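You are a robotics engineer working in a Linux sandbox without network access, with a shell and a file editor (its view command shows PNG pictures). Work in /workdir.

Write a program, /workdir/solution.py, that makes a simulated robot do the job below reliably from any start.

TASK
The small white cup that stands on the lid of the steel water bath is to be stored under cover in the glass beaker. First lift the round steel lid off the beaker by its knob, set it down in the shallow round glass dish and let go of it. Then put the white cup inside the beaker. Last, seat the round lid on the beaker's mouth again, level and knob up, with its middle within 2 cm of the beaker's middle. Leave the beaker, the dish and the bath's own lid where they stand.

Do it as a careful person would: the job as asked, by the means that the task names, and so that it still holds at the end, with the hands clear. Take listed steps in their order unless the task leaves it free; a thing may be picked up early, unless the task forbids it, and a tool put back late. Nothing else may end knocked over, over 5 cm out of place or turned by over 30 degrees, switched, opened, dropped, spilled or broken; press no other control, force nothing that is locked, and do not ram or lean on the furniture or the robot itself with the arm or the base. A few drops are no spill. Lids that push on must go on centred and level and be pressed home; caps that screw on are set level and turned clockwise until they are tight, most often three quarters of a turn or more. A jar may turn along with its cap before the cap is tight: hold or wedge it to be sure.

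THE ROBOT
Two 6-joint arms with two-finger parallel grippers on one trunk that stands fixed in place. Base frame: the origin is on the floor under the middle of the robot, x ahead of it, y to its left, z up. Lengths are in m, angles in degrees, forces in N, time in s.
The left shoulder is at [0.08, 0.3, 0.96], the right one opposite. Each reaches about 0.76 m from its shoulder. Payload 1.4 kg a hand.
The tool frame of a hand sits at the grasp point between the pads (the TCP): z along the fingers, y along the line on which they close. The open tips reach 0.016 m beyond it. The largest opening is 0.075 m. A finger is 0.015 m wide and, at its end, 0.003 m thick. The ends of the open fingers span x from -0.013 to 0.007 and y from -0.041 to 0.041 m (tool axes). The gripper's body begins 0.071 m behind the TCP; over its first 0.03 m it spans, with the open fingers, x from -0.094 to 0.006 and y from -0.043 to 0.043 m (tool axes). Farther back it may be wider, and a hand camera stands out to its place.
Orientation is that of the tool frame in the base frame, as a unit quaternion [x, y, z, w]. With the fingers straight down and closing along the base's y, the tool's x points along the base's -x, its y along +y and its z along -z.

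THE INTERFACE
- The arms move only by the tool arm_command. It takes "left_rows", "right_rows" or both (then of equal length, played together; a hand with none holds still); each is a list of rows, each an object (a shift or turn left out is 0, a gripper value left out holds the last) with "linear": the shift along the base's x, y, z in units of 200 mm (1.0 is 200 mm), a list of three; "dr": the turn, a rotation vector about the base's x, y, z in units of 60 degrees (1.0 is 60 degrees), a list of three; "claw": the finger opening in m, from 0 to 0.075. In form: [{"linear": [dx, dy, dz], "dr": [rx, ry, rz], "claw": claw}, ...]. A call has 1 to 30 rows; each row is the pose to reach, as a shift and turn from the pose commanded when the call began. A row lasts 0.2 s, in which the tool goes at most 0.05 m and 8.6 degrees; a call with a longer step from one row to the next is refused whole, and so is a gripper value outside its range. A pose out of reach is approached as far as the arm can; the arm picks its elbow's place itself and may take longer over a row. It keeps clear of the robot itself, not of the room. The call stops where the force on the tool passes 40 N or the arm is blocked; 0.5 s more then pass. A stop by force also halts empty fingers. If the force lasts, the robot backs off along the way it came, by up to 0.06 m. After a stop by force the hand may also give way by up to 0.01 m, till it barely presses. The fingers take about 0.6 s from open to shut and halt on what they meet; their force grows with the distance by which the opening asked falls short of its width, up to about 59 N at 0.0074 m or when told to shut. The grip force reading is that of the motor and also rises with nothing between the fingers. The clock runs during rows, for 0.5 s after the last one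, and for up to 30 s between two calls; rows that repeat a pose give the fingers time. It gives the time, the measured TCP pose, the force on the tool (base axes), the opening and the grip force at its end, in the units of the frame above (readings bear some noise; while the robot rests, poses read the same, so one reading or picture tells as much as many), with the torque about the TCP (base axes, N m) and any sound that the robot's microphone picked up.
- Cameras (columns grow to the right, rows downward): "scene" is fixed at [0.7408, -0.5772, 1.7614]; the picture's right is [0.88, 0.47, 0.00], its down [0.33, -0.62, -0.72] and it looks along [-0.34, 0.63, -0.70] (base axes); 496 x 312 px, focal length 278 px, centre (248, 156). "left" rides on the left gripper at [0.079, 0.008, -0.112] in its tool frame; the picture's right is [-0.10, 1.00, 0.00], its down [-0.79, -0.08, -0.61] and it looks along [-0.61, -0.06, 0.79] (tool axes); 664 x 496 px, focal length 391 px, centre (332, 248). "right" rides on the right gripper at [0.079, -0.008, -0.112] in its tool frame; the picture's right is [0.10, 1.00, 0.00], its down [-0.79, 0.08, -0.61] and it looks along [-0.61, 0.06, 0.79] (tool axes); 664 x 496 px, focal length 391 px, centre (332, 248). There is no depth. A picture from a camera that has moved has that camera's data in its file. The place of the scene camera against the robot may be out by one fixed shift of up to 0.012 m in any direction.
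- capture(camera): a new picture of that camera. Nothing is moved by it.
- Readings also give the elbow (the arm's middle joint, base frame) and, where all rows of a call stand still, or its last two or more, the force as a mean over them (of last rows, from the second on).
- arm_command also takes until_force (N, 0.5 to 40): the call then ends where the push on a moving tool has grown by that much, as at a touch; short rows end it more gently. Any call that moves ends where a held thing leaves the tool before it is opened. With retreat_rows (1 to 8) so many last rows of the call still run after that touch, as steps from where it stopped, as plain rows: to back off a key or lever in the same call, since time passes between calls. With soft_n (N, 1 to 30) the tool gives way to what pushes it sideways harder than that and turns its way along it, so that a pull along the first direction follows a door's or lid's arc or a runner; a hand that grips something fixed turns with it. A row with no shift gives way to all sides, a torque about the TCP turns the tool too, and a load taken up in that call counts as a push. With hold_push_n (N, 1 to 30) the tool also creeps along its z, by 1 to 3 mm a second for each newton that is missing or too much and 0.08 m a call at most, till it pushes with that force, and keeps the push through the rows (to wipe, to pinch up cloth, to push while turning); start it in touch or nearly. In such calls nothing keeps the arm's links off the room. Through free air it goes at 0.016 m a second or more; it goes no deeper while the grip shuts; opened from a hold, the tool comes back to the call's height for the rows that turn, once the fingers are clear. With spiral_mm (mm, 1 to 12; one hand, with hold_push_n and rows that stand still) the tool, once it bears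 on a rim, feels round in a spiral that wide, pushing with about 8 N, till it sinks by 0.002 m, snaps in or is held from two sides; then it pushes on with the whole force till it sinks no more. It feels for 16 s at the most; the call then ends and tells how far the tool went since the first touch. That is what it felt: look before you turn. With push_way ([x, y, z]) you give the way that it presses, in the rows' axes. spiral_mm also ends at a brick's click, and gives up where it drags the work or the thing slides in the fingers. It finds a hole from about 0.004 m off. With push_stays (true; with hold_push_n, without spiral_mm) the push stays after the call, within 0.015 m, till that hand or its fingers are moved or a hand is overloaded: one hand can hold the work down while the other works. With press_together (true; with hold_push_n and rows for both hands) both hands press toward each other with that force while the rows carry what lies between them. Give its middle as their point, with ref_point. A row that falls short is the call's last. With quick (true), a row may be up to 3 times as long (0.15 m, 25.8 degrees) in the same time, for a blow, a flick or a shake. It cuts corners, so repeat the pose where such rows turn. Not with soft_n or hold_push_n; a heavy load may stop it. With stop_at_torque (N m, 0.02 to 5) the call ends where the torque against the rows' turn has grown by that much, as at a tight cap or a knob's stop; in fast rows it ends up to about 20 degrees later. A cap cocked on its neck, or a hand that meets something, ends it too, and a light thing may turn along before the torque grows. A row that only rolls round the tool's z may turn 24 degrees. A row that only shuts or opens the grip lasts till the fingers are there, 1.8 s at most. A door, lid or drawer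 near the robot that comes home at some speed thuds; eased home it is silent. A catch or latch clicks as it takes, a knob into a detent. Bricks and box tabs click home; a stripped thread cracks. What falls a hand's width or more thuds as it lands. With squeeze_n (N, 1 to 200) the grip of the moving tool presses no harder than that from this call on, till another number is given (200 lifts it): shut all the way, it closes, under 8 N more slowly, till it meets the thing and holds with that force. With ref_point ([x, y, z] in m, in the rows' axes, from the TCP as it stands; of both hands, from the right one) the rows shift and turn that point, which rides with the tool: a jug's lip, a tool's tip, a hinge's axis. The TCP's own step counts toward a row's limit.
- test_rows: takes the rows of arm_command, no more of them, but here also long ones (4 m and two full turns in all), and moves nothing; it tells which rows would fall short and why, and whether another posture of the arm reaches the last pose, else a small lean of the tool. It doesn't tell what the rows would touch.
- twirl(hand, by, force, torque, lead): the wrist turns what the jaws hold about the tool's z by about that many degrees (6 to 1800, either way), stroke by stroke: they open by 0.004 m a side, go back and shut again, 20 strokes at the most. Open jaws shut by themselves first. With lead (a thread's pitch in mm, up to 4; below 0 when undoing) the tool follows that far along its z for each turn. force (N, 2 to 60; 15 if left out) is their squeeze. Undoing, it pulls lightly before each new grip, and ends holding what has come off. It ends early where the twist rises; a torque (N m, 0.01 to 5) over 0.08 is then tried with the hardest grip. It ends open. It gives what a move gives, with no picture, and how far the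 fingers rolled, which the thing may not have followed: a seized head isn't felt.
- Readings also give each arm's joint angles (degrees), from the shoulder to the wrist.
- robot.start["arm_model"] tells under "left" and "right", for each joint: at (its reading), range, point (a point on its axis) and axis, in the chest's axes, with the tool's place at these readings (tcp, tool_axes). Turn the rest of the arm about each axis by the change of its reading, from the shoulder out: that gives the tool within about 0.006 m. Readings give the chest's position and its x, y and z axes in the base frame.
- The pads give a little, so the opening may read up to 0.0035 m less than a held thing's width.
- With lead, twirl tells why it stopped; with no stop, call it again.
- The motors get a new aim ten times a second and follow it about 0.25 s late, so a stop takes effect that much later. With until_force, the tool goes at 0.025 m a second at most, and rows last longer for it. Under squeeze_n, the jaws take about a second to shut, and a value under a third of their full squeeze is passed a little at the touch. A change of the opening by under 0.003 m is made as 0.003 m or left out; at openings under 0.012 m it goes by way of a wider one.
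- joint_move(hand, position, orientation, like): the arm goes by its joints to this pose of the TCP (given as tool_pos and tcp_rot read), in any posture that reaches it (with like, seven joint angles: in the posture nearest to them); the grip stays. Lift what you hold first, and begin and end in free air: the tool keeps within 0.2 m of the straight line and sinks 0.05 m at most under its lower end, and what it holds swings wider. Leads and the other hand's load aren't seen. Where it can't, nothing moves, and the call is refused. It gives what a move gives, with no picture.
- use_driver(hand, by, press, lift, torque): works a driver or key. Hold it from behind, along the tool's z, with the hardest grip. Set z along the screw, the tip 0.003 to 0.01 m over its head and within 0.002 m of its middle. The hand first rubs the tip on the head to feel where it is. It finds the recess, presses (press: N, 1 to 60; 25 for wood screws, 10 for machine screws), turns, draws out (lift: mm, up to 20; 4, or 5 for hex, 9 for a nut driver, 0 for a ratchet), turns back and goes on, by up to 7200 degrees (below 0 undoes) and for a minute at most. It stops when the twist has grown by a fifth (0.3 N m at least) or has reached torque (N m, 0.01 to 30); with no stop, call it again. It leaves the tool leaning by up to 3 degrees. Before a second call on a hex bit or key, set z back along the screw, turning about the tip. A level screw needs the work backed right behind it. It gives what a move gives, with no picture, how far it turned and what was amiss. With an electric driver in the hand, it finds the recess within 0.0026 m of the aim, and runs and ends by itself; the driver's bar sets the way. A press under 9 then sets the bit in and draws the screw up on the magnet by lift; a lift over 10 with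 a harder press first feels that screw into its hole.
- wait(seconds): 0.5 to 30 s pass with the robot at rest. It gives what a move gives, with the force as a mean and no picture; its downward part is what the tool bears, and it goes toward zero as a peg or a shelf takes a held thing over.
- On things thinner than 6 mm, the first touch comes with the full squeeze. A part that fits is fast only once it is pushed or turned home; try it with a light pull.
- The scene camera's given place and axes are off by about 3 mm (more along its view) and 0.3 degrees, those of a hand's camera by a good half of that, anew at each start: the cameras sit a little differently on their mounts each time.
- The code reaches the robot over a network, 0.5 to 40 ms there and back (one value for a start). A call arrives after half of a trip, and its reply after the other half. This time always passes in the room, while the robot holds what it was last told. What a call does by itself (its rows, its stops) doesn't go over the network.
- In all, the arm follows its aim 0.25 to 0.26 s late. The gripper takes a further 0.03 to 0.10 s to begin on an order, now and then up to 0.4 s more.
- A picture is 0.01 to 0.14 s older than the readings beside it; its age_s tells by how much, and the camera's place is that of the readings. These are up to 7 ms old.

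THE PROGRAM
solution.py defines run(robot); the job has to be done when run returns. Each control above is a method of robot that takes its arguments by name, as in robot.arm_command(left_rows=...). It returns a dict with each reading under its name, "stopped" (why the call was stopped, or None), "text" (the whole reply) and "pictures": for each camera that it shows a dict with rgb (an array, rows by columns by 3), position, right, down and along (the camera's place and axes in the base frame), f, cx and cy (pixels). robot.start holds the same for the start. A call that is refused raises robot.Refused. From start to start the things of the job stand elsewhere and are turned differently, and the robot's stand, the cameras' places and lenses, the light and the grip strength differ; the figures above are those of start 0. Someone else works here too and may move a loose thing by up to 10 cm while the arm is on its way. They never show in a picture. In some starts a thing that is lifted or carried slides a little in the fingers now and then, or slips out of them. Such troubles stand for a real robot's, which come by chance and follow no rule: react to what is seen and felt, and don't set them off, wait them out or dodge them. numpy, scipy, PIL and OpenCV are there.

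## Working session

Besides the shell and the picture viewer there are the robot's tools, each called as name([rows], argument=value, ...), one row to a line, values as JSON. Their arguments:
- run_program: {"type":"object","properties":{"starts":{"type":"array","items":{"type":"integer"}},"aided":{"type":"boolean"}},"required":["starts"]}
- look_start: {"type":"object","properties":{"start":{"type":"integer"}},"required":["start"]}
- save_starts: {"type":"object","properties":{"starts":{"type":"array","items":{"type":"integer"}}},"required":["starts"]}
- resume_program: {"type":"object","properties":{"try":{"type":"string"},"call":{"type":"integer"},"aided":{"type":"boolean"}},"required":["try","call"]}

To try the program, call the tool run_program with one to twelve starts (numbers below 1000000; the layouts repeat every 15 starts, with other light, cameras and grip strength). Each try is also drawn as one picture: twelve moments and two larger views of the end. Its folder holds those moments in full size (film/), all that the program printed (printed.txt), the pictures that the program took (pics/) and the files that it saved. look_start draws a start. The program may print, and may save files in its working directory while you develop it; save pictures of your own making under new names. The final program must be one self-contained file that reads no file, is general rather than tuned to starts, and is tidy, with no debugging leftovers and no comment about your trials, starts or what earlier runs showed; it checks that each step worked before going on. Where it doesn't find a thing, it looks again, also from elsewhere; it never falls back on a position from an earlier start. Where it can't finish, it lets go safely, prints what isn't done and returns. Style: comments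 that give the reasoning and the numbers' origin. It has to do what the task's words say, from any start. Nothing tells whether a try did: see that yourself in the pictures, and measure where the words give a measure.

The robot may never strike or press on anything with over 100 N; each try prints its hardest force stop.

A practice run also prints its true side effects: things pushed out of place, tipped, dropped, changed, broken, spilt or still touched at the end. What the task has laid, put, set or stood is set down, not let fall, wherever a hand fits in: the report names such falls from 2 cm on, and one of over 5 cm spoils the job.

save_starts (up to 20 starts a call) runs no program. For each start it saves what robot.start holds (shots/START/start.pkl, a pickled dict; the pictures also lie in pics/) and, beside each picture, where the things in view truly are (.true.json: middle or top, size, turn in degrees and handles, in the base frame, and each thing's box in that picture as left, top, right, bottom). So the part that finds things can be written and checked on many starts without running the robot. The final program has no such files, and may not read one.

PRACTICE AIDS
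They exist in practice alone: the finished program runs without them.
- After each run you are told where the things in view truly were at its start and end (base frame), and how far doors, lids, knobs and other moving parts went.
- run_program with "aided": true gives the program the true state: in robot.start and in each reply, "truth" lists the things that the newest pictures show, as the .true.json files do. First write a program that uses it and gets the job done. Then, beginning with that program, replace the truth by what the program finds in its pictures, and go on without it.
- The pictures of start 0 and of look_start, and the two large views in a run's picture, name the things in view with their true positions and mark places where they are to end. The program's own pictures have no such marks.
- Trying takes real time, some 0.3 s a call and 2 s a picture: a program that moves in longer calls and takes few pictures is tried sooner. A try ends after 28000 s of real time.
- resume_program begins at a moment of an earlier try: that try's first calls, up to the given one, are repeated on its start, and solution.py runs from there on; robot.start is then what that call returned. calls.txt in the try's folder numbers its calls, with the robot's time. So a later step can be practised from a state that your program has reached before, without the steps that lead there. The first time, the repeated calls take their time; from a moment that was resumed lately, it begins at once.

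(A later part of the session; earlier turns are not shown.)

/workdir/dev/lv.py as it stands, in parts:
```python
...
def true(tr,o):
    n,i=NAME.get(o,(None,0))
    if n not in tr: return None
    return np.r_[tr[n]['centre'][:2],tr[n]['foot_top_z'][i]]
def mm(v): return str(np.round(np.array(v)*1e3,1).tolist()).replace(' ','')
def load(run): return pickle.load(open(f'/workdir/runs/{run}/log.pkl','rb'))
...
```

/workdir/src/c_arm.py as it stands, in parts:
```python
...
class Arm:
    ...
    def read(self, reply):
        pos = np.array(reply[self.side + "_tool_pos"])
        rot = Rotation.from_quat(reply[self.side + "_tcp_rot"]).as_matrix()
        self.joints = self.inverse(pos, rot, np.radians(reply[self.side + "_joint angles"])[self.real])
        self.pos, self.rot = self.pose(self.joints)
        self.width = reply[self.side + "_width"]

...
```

View /workdir/dev/b.png

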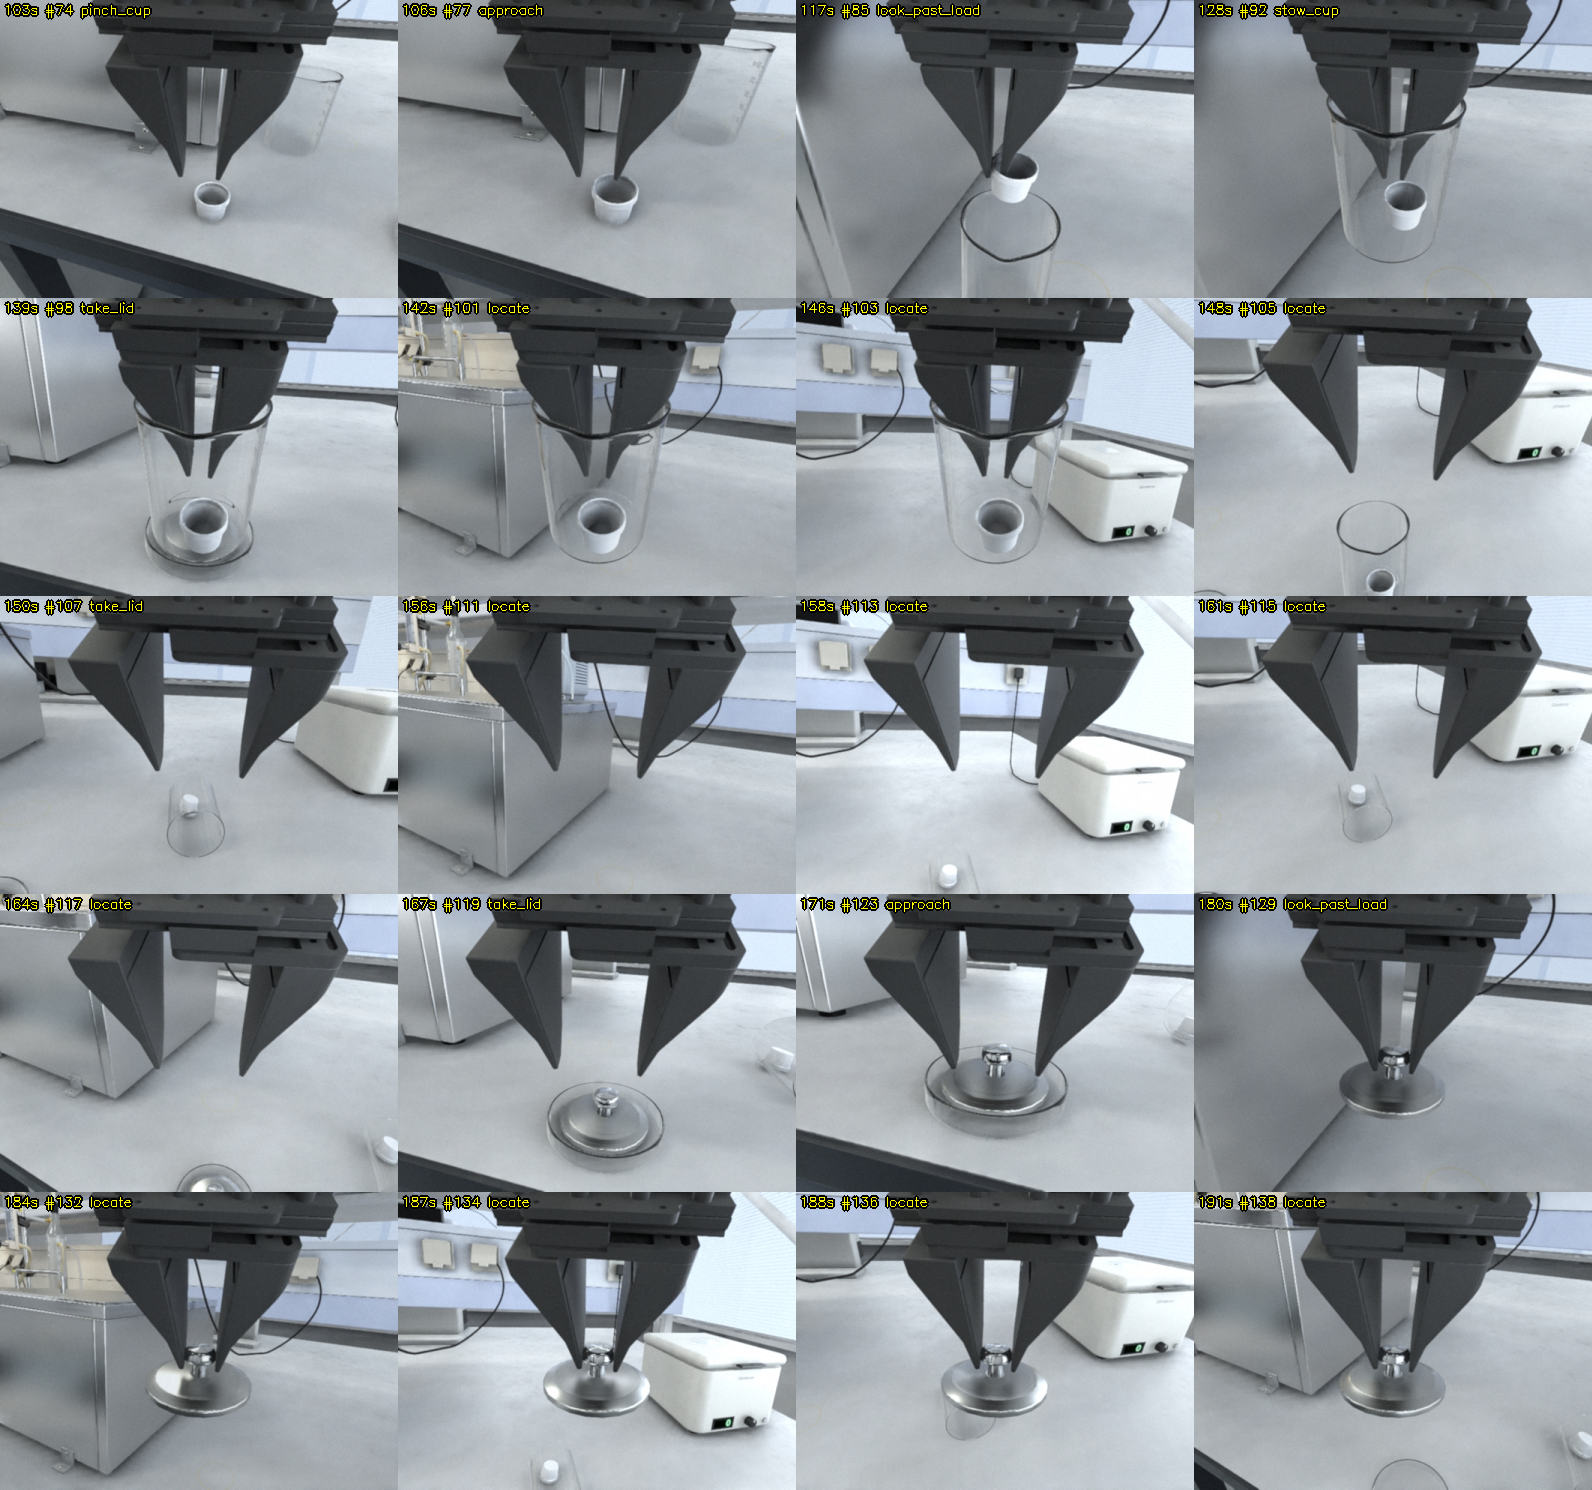

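View /workdir/dev/a35.png

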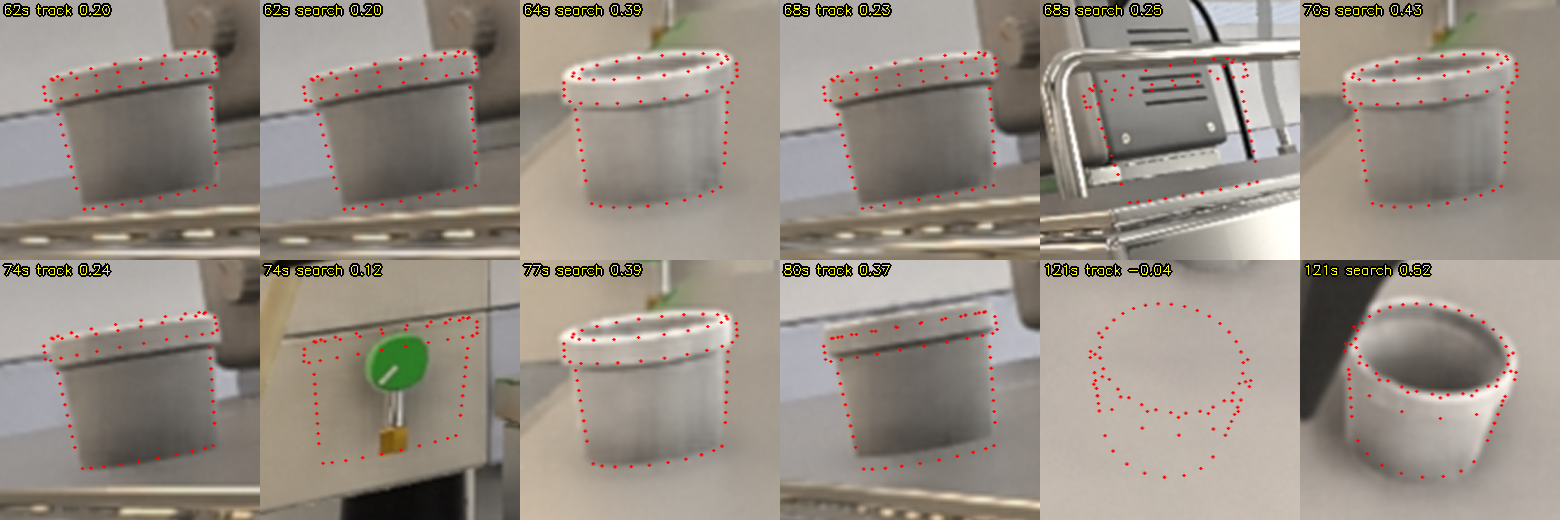

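```bash
cd /workdir && ls runs | tr '\n' ' '; echo; grep -l -i "left the tool" runs/*/* 2>/dev/null | head -20; cat > dev/slips.py <<'E'
import sys,glob; runs=sys.argv[1:]; sys.argv=sys.argv[:1]
exec(open('/workdir/dev/lv.py').read().split("if __name__")[0])
for run in [r.split('/')[-1] for p in runs for r in sorted(glob.glob('/workdir/runs/'+p+'*'))]:
    try: L=load(run)
    except Exception: continue
    o=[]; clock=0
    for e in L:
        if e[0]=='call':
            clock=e[4].get('clock',clock)
            h='left' if 'left_rows' in e[3] else 'right'
            if e[4].get('stopped'): o.append(f"{clock:.0f}s #{e[1]} {h} STOP {e[4]['stopped'][:40]} at {mm(e[4][h+'_tool_pos'])}")
            if 'thud' in e[4].get('text',''): o.append(f"{clock:.0f}s #{e[1]} {h} thud")
        if e[0]=='note' and 'TROUBLE' in e[2]: o.append(f"{clock:.0f}s "+e[2][8:].split('<')[0])
        if e[0]=='fit_held' and np.linalg.norm(e[4][0]-e[3][0])>0.0045: o.append(f"{clock:.0f}s slid {e[2][:3]} {mm(e[4][0]-e[3][0])}")
    if o: print(run,'|',' | '.join(o[:8]))
E
python dev/slips.py 0
```

```text
002_start1 003_start0 004_start0 005_start1 005_start10 005_start13 005_start4 005_start7 006_start0 006_start1 006_start2 007_start2 008_start1 009_start0 009_start12 009_start13 009_start7 009_start8 010_start15 010_start19 010_start22 010_start23 010_start27 010_start28 010_start35 010_start41 011_start1 012_start2 013_start1 014_start45 014_start46 014_start47 014_start48 014_start49 014_start50 014_start51 014_start52 014_start53 014_start54 014_start55 014_start56 015_start15 015_start41 015_start8 016_start41 016_start8 017_start19 017_start35 017_start45 017_start53 017_start54 017_start8 
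runs/010_start27/log.pklTraceback (most recent call last):
  File "/workdir/dev/slips.py", line 8, in <module>
    if e[0]=='call':
       ^^^^^^^^^^^^
ValueError: The truth value of an array with more than one element is ambiguous. Use a.any() or a.all()
```

```bash
cd /workdir && python dev/slips.py 009 01; python dev/lv.py 010_start27 -m | tail -40
```

```text
009_start0 | 10s the lid is not found seek
009_start12 | 80s the cup is not where it was spot
009_start13 | 17s the cup is not found seek
009_start7 | 19s the cup is not found seek
009_start8 | 47s the cup is not where it was spot
010_start15 | 86s #69 right STOP stopped in row 8 (right hand): the force at [444.7,-83.7,1051.4] | 86s #69 right thud | 86s the cup slipped out of the fingers send | 94s the cup is not found locate
010_start19 | 34s slid LID [3.6,3.8,-1.6] | 86s #75 right STOP stopped in row 6 (right hand): the force at [389.6,-28.6,1057.0] | 86s the right arm stopped: stopped in row 6 (right hand): the force on the tool passed its limit at 40 N (the readings are from after the stop); the commanded pose is now the measured one send | 88s #76 right STOP stopped in row 4 (right hand): the force at [390.1,-28.9,1057.0] | 88s the right arm stopped: stopped in row 4 (right hand): the force on the tool passed its limit at 45 N (the readings are from after the stop); the commanded pose is now the measured one send
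010_start23 | 87s #73 right STOP stopped in row 6 (right hand): the force at [437.7,-67.9,1046.6] | 87s the right arm stopped: stopped in row 6 (right hand): the force on the tool passed its limit at 40 N (the readings are from after the stop); the commanded pose is now the measured one send | 88s #74 right STOP stopped in row 4 (right hand): the force at [441.1,-74.7,1050.2] | 88s the right arm stopped: stopped in row 4 (right hand): the force on the tool passed its limit at 59 N (the readings are from after the stop); the commanded pose is now the measured one send
010_start27 | 84s #69 right STOP stopped in row 8 (right hand): the held  at [389.6,-141.1,1050.6] | 84s #69 right thud | 84s the cup slipped out of the fingers send | 106s slid CUP [-1.0,1.1,5.5]
010_start28 | 35s slid LID [4.0,3.0,-1.9]
010_start35 | 53s the fingers have missed the cup seize | 56s the cup has been moved spot
010_start41 | 46s the cup is not where it was spot | 55s far fetch_cup
015_start15 | 122s slid CUP [-4.6,2.3,3.1]
015_start41 | 72s the fingers have missed the cup seize | 141s slid CUP [-2.7,-0.4,4.7]
015_start8 | 120s slid CUP [-3.5,-0.1,4.7] | 147s the fingers have missed the lid seize | 157s the fingers have missed the lid seize | 167s the fingers have missed the lid seize | 182s #134 right STOP stopped in row 3 (right hand): the force at [627.8,-319.7,933.1] | 182s the right arm stopped: stopped in row 3 (right hand): the force on the tool passed its limit at 40 N (the readings are from after the stop); the commanded pose is now the measured one send
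017_start19 | 139s the lid is not where it was spot | 148s #104 right thud | 150s the lid is not where it was spot | 180s the beaker is not where it was spot | 191s the beaker is not found locate
017_start35 | 47s slid LID [2.4,-0.3,-5.2] | 62s the cup is not where it was spot | 68s the cup is not where it was spot | 74s the cup is not where it was spot | 121s the cup has been moved spot
017_start45 | 122s slid CUP [-6.9,-0.2,3.1]
017_start53 | 121s slid CUP [-2.9,-0.2,4.1]
017_start54 | 114s slid CUP [-3.6,1.6,6.8]
96s #79 r to [355.8,-214.2,977.4] err [-0.0,1.8,4.6] p19 w19.1 pinch_cup
96s #80 track CUP_FRO 0.60 err [0.9,-0.5,-1.9] chg [-0.0,-1.8,1.1]
98s #81 r to [385.3,-210.8,944.4] err [-1.2,-0.1,-2.9] p19 w19.1 approach
98s #82 r to [385.3,-210.8,944.4] err [0.6,-0.2,-1.4] p19 w19.1 approach
98s #83 track CUP_FRO 0.52 err [1.6,-0.0,-3.1] chg [0.8,0.5,-1.2]
100s #84 r to [386.1,-210.3,927.3] err [0.3,0.7,1.9] p19 w19.1 stow_cup
102s #85 right claw 0.0 -> 0.006 9.6
103s #86 r to [386.8,-209.6,949.2] err [-1.9,0.2,-1.9] p19 w6.0 pinch_cup
104s #87 r to [384.6,-209.4,1049.3] err [-1.7,-1.9,0.5] p19 w6.0 stow_cup
106s #88 r to [518.9,-286.1,1046.6] err [1.8,1.5,0.9] p23 w6.0 stow_cup
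106s #89 fit_held CUP_FRO 0.55 err [-3.1,1.3,4.0] tilt [-5.4 -0.3] slid [-1.0,1.1,5.5]
106s #89 track BEAKER 0.66 err [-2.4,2.2,1.0] chg [-0.4,-1.6,-0.5]
108s #90 r to [524.4,-299.8,1007.8] err [0.9,0.8,-1.6] p19 w6.0 stow_cup
109s #91 r to [524.4,-299.8,1007.8] err [1.2,-0.4,1.6] p19 w6.0 stow_cup
110s #92 r to [524.4,-299.8,1007.8] err [-0.5,0.2,-3.0] p19 w6.0 stow_cup
112s #93 r to [524.4,-299.8,966.8] err [0.0,-1.0,1.3] p19 w6.0 stow_cup
113s #94 right claw 0.012 -> 0.012 0.2
115s #95 r to [524.2,-300.8,998.3] err [-1.5,-0.0,3.0] p19 w12.0 attempt
116s #96 r to [522.7,-300.8,1040.0] err [1.7,0.2,-1.8] p22 w12.0 attempt
117s #98 right claw 0.05 -> 0.0499 0.1
118s #99 r to [523.4,-300.7,1063.1] err [-0.2,-0.9,-2.4] p26 w49.9 take_lid
120s #100 r to [397.9,-435.7,1062.5] err [0.9,0.4,1.7] p32 w49.9 take_lid
121s #101 r to [397.9,-435.7,974.0] err [0.7,1.3,-1.7] p32 w49.9 take_lid
121s #102 track LID 0.37 err [0.9,-1.1,0.2] chg [-0.3,1.1,-0.3]
123s #103 r to [427.1,-440.0,933.8] err [-2.1,-1.0,0.4] p32 w49.9 approach
124s #104 r to [427.1,-440.0,933.8] err [0.0,-0.2,0.6] p32 w49.9 approach
124s #105 track LID 0.36 err [1.1,0.5,0.3] chg [0.2,1.6,0.1]
126s #106 right claw 0.0 -> 0.0198 22.0
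128s #107 r to [427.1,-440.3,959.4] err [-1.5,0.1,-1.1] p32 w19.8 take_lid
129s #108 r to [425.3,-440.1,1050.1] err [-0.4,0.5,3.4] p32 w19.8 move_lid
131s #109 r to [517.9,-301.7,1051.1] err [0.6,1.6,-2.8] p32 w19.8 move_lid
131s #110 fit_held LID 0.41 err [1.1,3.6,0.8] tilt [-1.1 -0.7] slid [0.9,-1.3,2.5]
131s #110 track BEAKER 0.80 err [-1.2,4.0,0.4] chg [2.1,1.8,-0.6]
132s #111 r to [519.2,-298.5,1030.9] err [0.3,-1.7,-0.6] p32 w19.8 move_lid
133s #112 r to [519.2,-298.5,1030.9] err [0.2,0.1,-0.3] p32 w19.8 move_lid
134s #113 r to [519.2,-298.5,1022.9] err [0.7,0.1,0.6] p32 w19.8 move_lid
135s #114 right claw 0.04 -> 0.0398 0.0
136s #115 r to [489.8,-298.8,1063.5] err [0.5,0.6,1.3] p32 w39.8 attempt
136s #116 track COVERED 0.50 err [0.9,2.9,0.8] chg [0.1,-0.1,0.5]
138s #117 r to [490.3,-298.2,1064.8] err [-1.4,-0.3,3.2] p32 w39.8 attempt
```

```bash
cd /workdir && python - <<'E'
import json,glob,pickle,numpy as np
f=sorted(glob.glob('shots/0/pics/*scene*.true.json')+glob.glob('shots/0/*scene*.true.json'))
print(f)
t=json.load(open(f[0]))
for x in (t if isinstance(t,list) else t.get('things',t)):
    if any(k in x['name'] for k in('pump','bath','cup','plug')): print(json.dumps(x)[:330])
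s=pickle.load(open('shots/0/start.pkl','rb')); print(s['arm_model']['left']['range'])
E
python dev/lv.py 015_start8 115 135 -m
```

```text
['shots/0/pics/000_scene.true.json']
{"name": "plug", "centre": [0.593, -0.172, 1.008], "size": [0.068, 0.068, 0.027], "yaw": -115.0, "tilt": 0, "foot_top_z": [0.995, 1.022], "handles": [[0.593, -0.172, 1.017]], "box": [255, 228, 277, 249]}
{"name": "small white cup", "centre": [0.619, 0.335, 1.198], "size": [0.03, 0.029, 0.021], "yaw": -90.0, "tilt": 0, "foot_top_z": [1.187, 1.208], "box": [330, 98, 339, 107]}
{"name": "air pump", "centre": [0.483, 0.504, 0.949], "size": [0.237, 0.108, 0.098], "yaw": -15.0, "tilt": 0, "foot_top_z": [0.9, 0.998], "box": [280, 102, 298, 121]}
[[-148.0, 173.0], [-88.0, 118.0], [0.0, 0.0], [2.0, 175.0], [-88.0, 88.0], [2.0, 178.0], [-118.0, 118.0]]
115s #84 r to [413.4,-9.5,947.2] err [0.2,0.2,2.1] p19 w6.3 pinch_cup
117s #85 r to [411.6,-9.5,1045.3] err [4.1,3.0,4.5] p23 w6.3 stow_cup
118s #86 r to [413.6,-121.6,1045.6] err [-4.2,-1.2,-1.2] p19 w5.9 stow_cup
120s #87 r to [510.6,-122.1,1042.2] err [-2.8,-2.5,-1.7] p25 w5.9 stow_cup
120s #88 fit_held CUP_FRO 0.62 err [-0.9,-0.8,4.1] tilt [-5.0 -3.6] slid [-3.5,-0.1,4.7]
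120s #88 track BEAKER 0.70 err [-0.1,-2.0,0.7] chg [0.2,-1.9,-0.5]
122s #89 r to [520.2,-133.0,1004.3] err [1.5,1.0,0.2] p20 w5.9 stow_cup
123s #90 r to [520.2,-133.0,1004.3] err [2.0,0.4,0.1] p20 w5.9 stow_cup
124s #91 r to [520.2,-133.0,1004.3] err [-0.9,-0.6,-4.3] p20 w5.9 stow_cup
126s #92 r to [520.6,-132.9,966.3] err [0.5,1.0,3.1] p19 w5.9 stow_cup
127s #93 right claw 0.012 -> 0.0123 0.1
129s #94 r to [521.1,-132.2,999.5] err [-0.6,0.1,3.9] p20 w12.3 attempt
130s #95 r to [520.6,-132.1,1040.0] err [2.3,1.9,-1.7] p26 w12.3 attempt
131s #97 right claw 0.05 -> 0.05 0.1
132s #98 r to [521.6,-130.5,1062.7] err [-1.1,-1.7,-0.4] p30 w50.0 take_lid
134s #99 r to [521.2,-315.6,1062.5] err [0.6,-0.9,-2.1] p32 w50.0 take_lid
```

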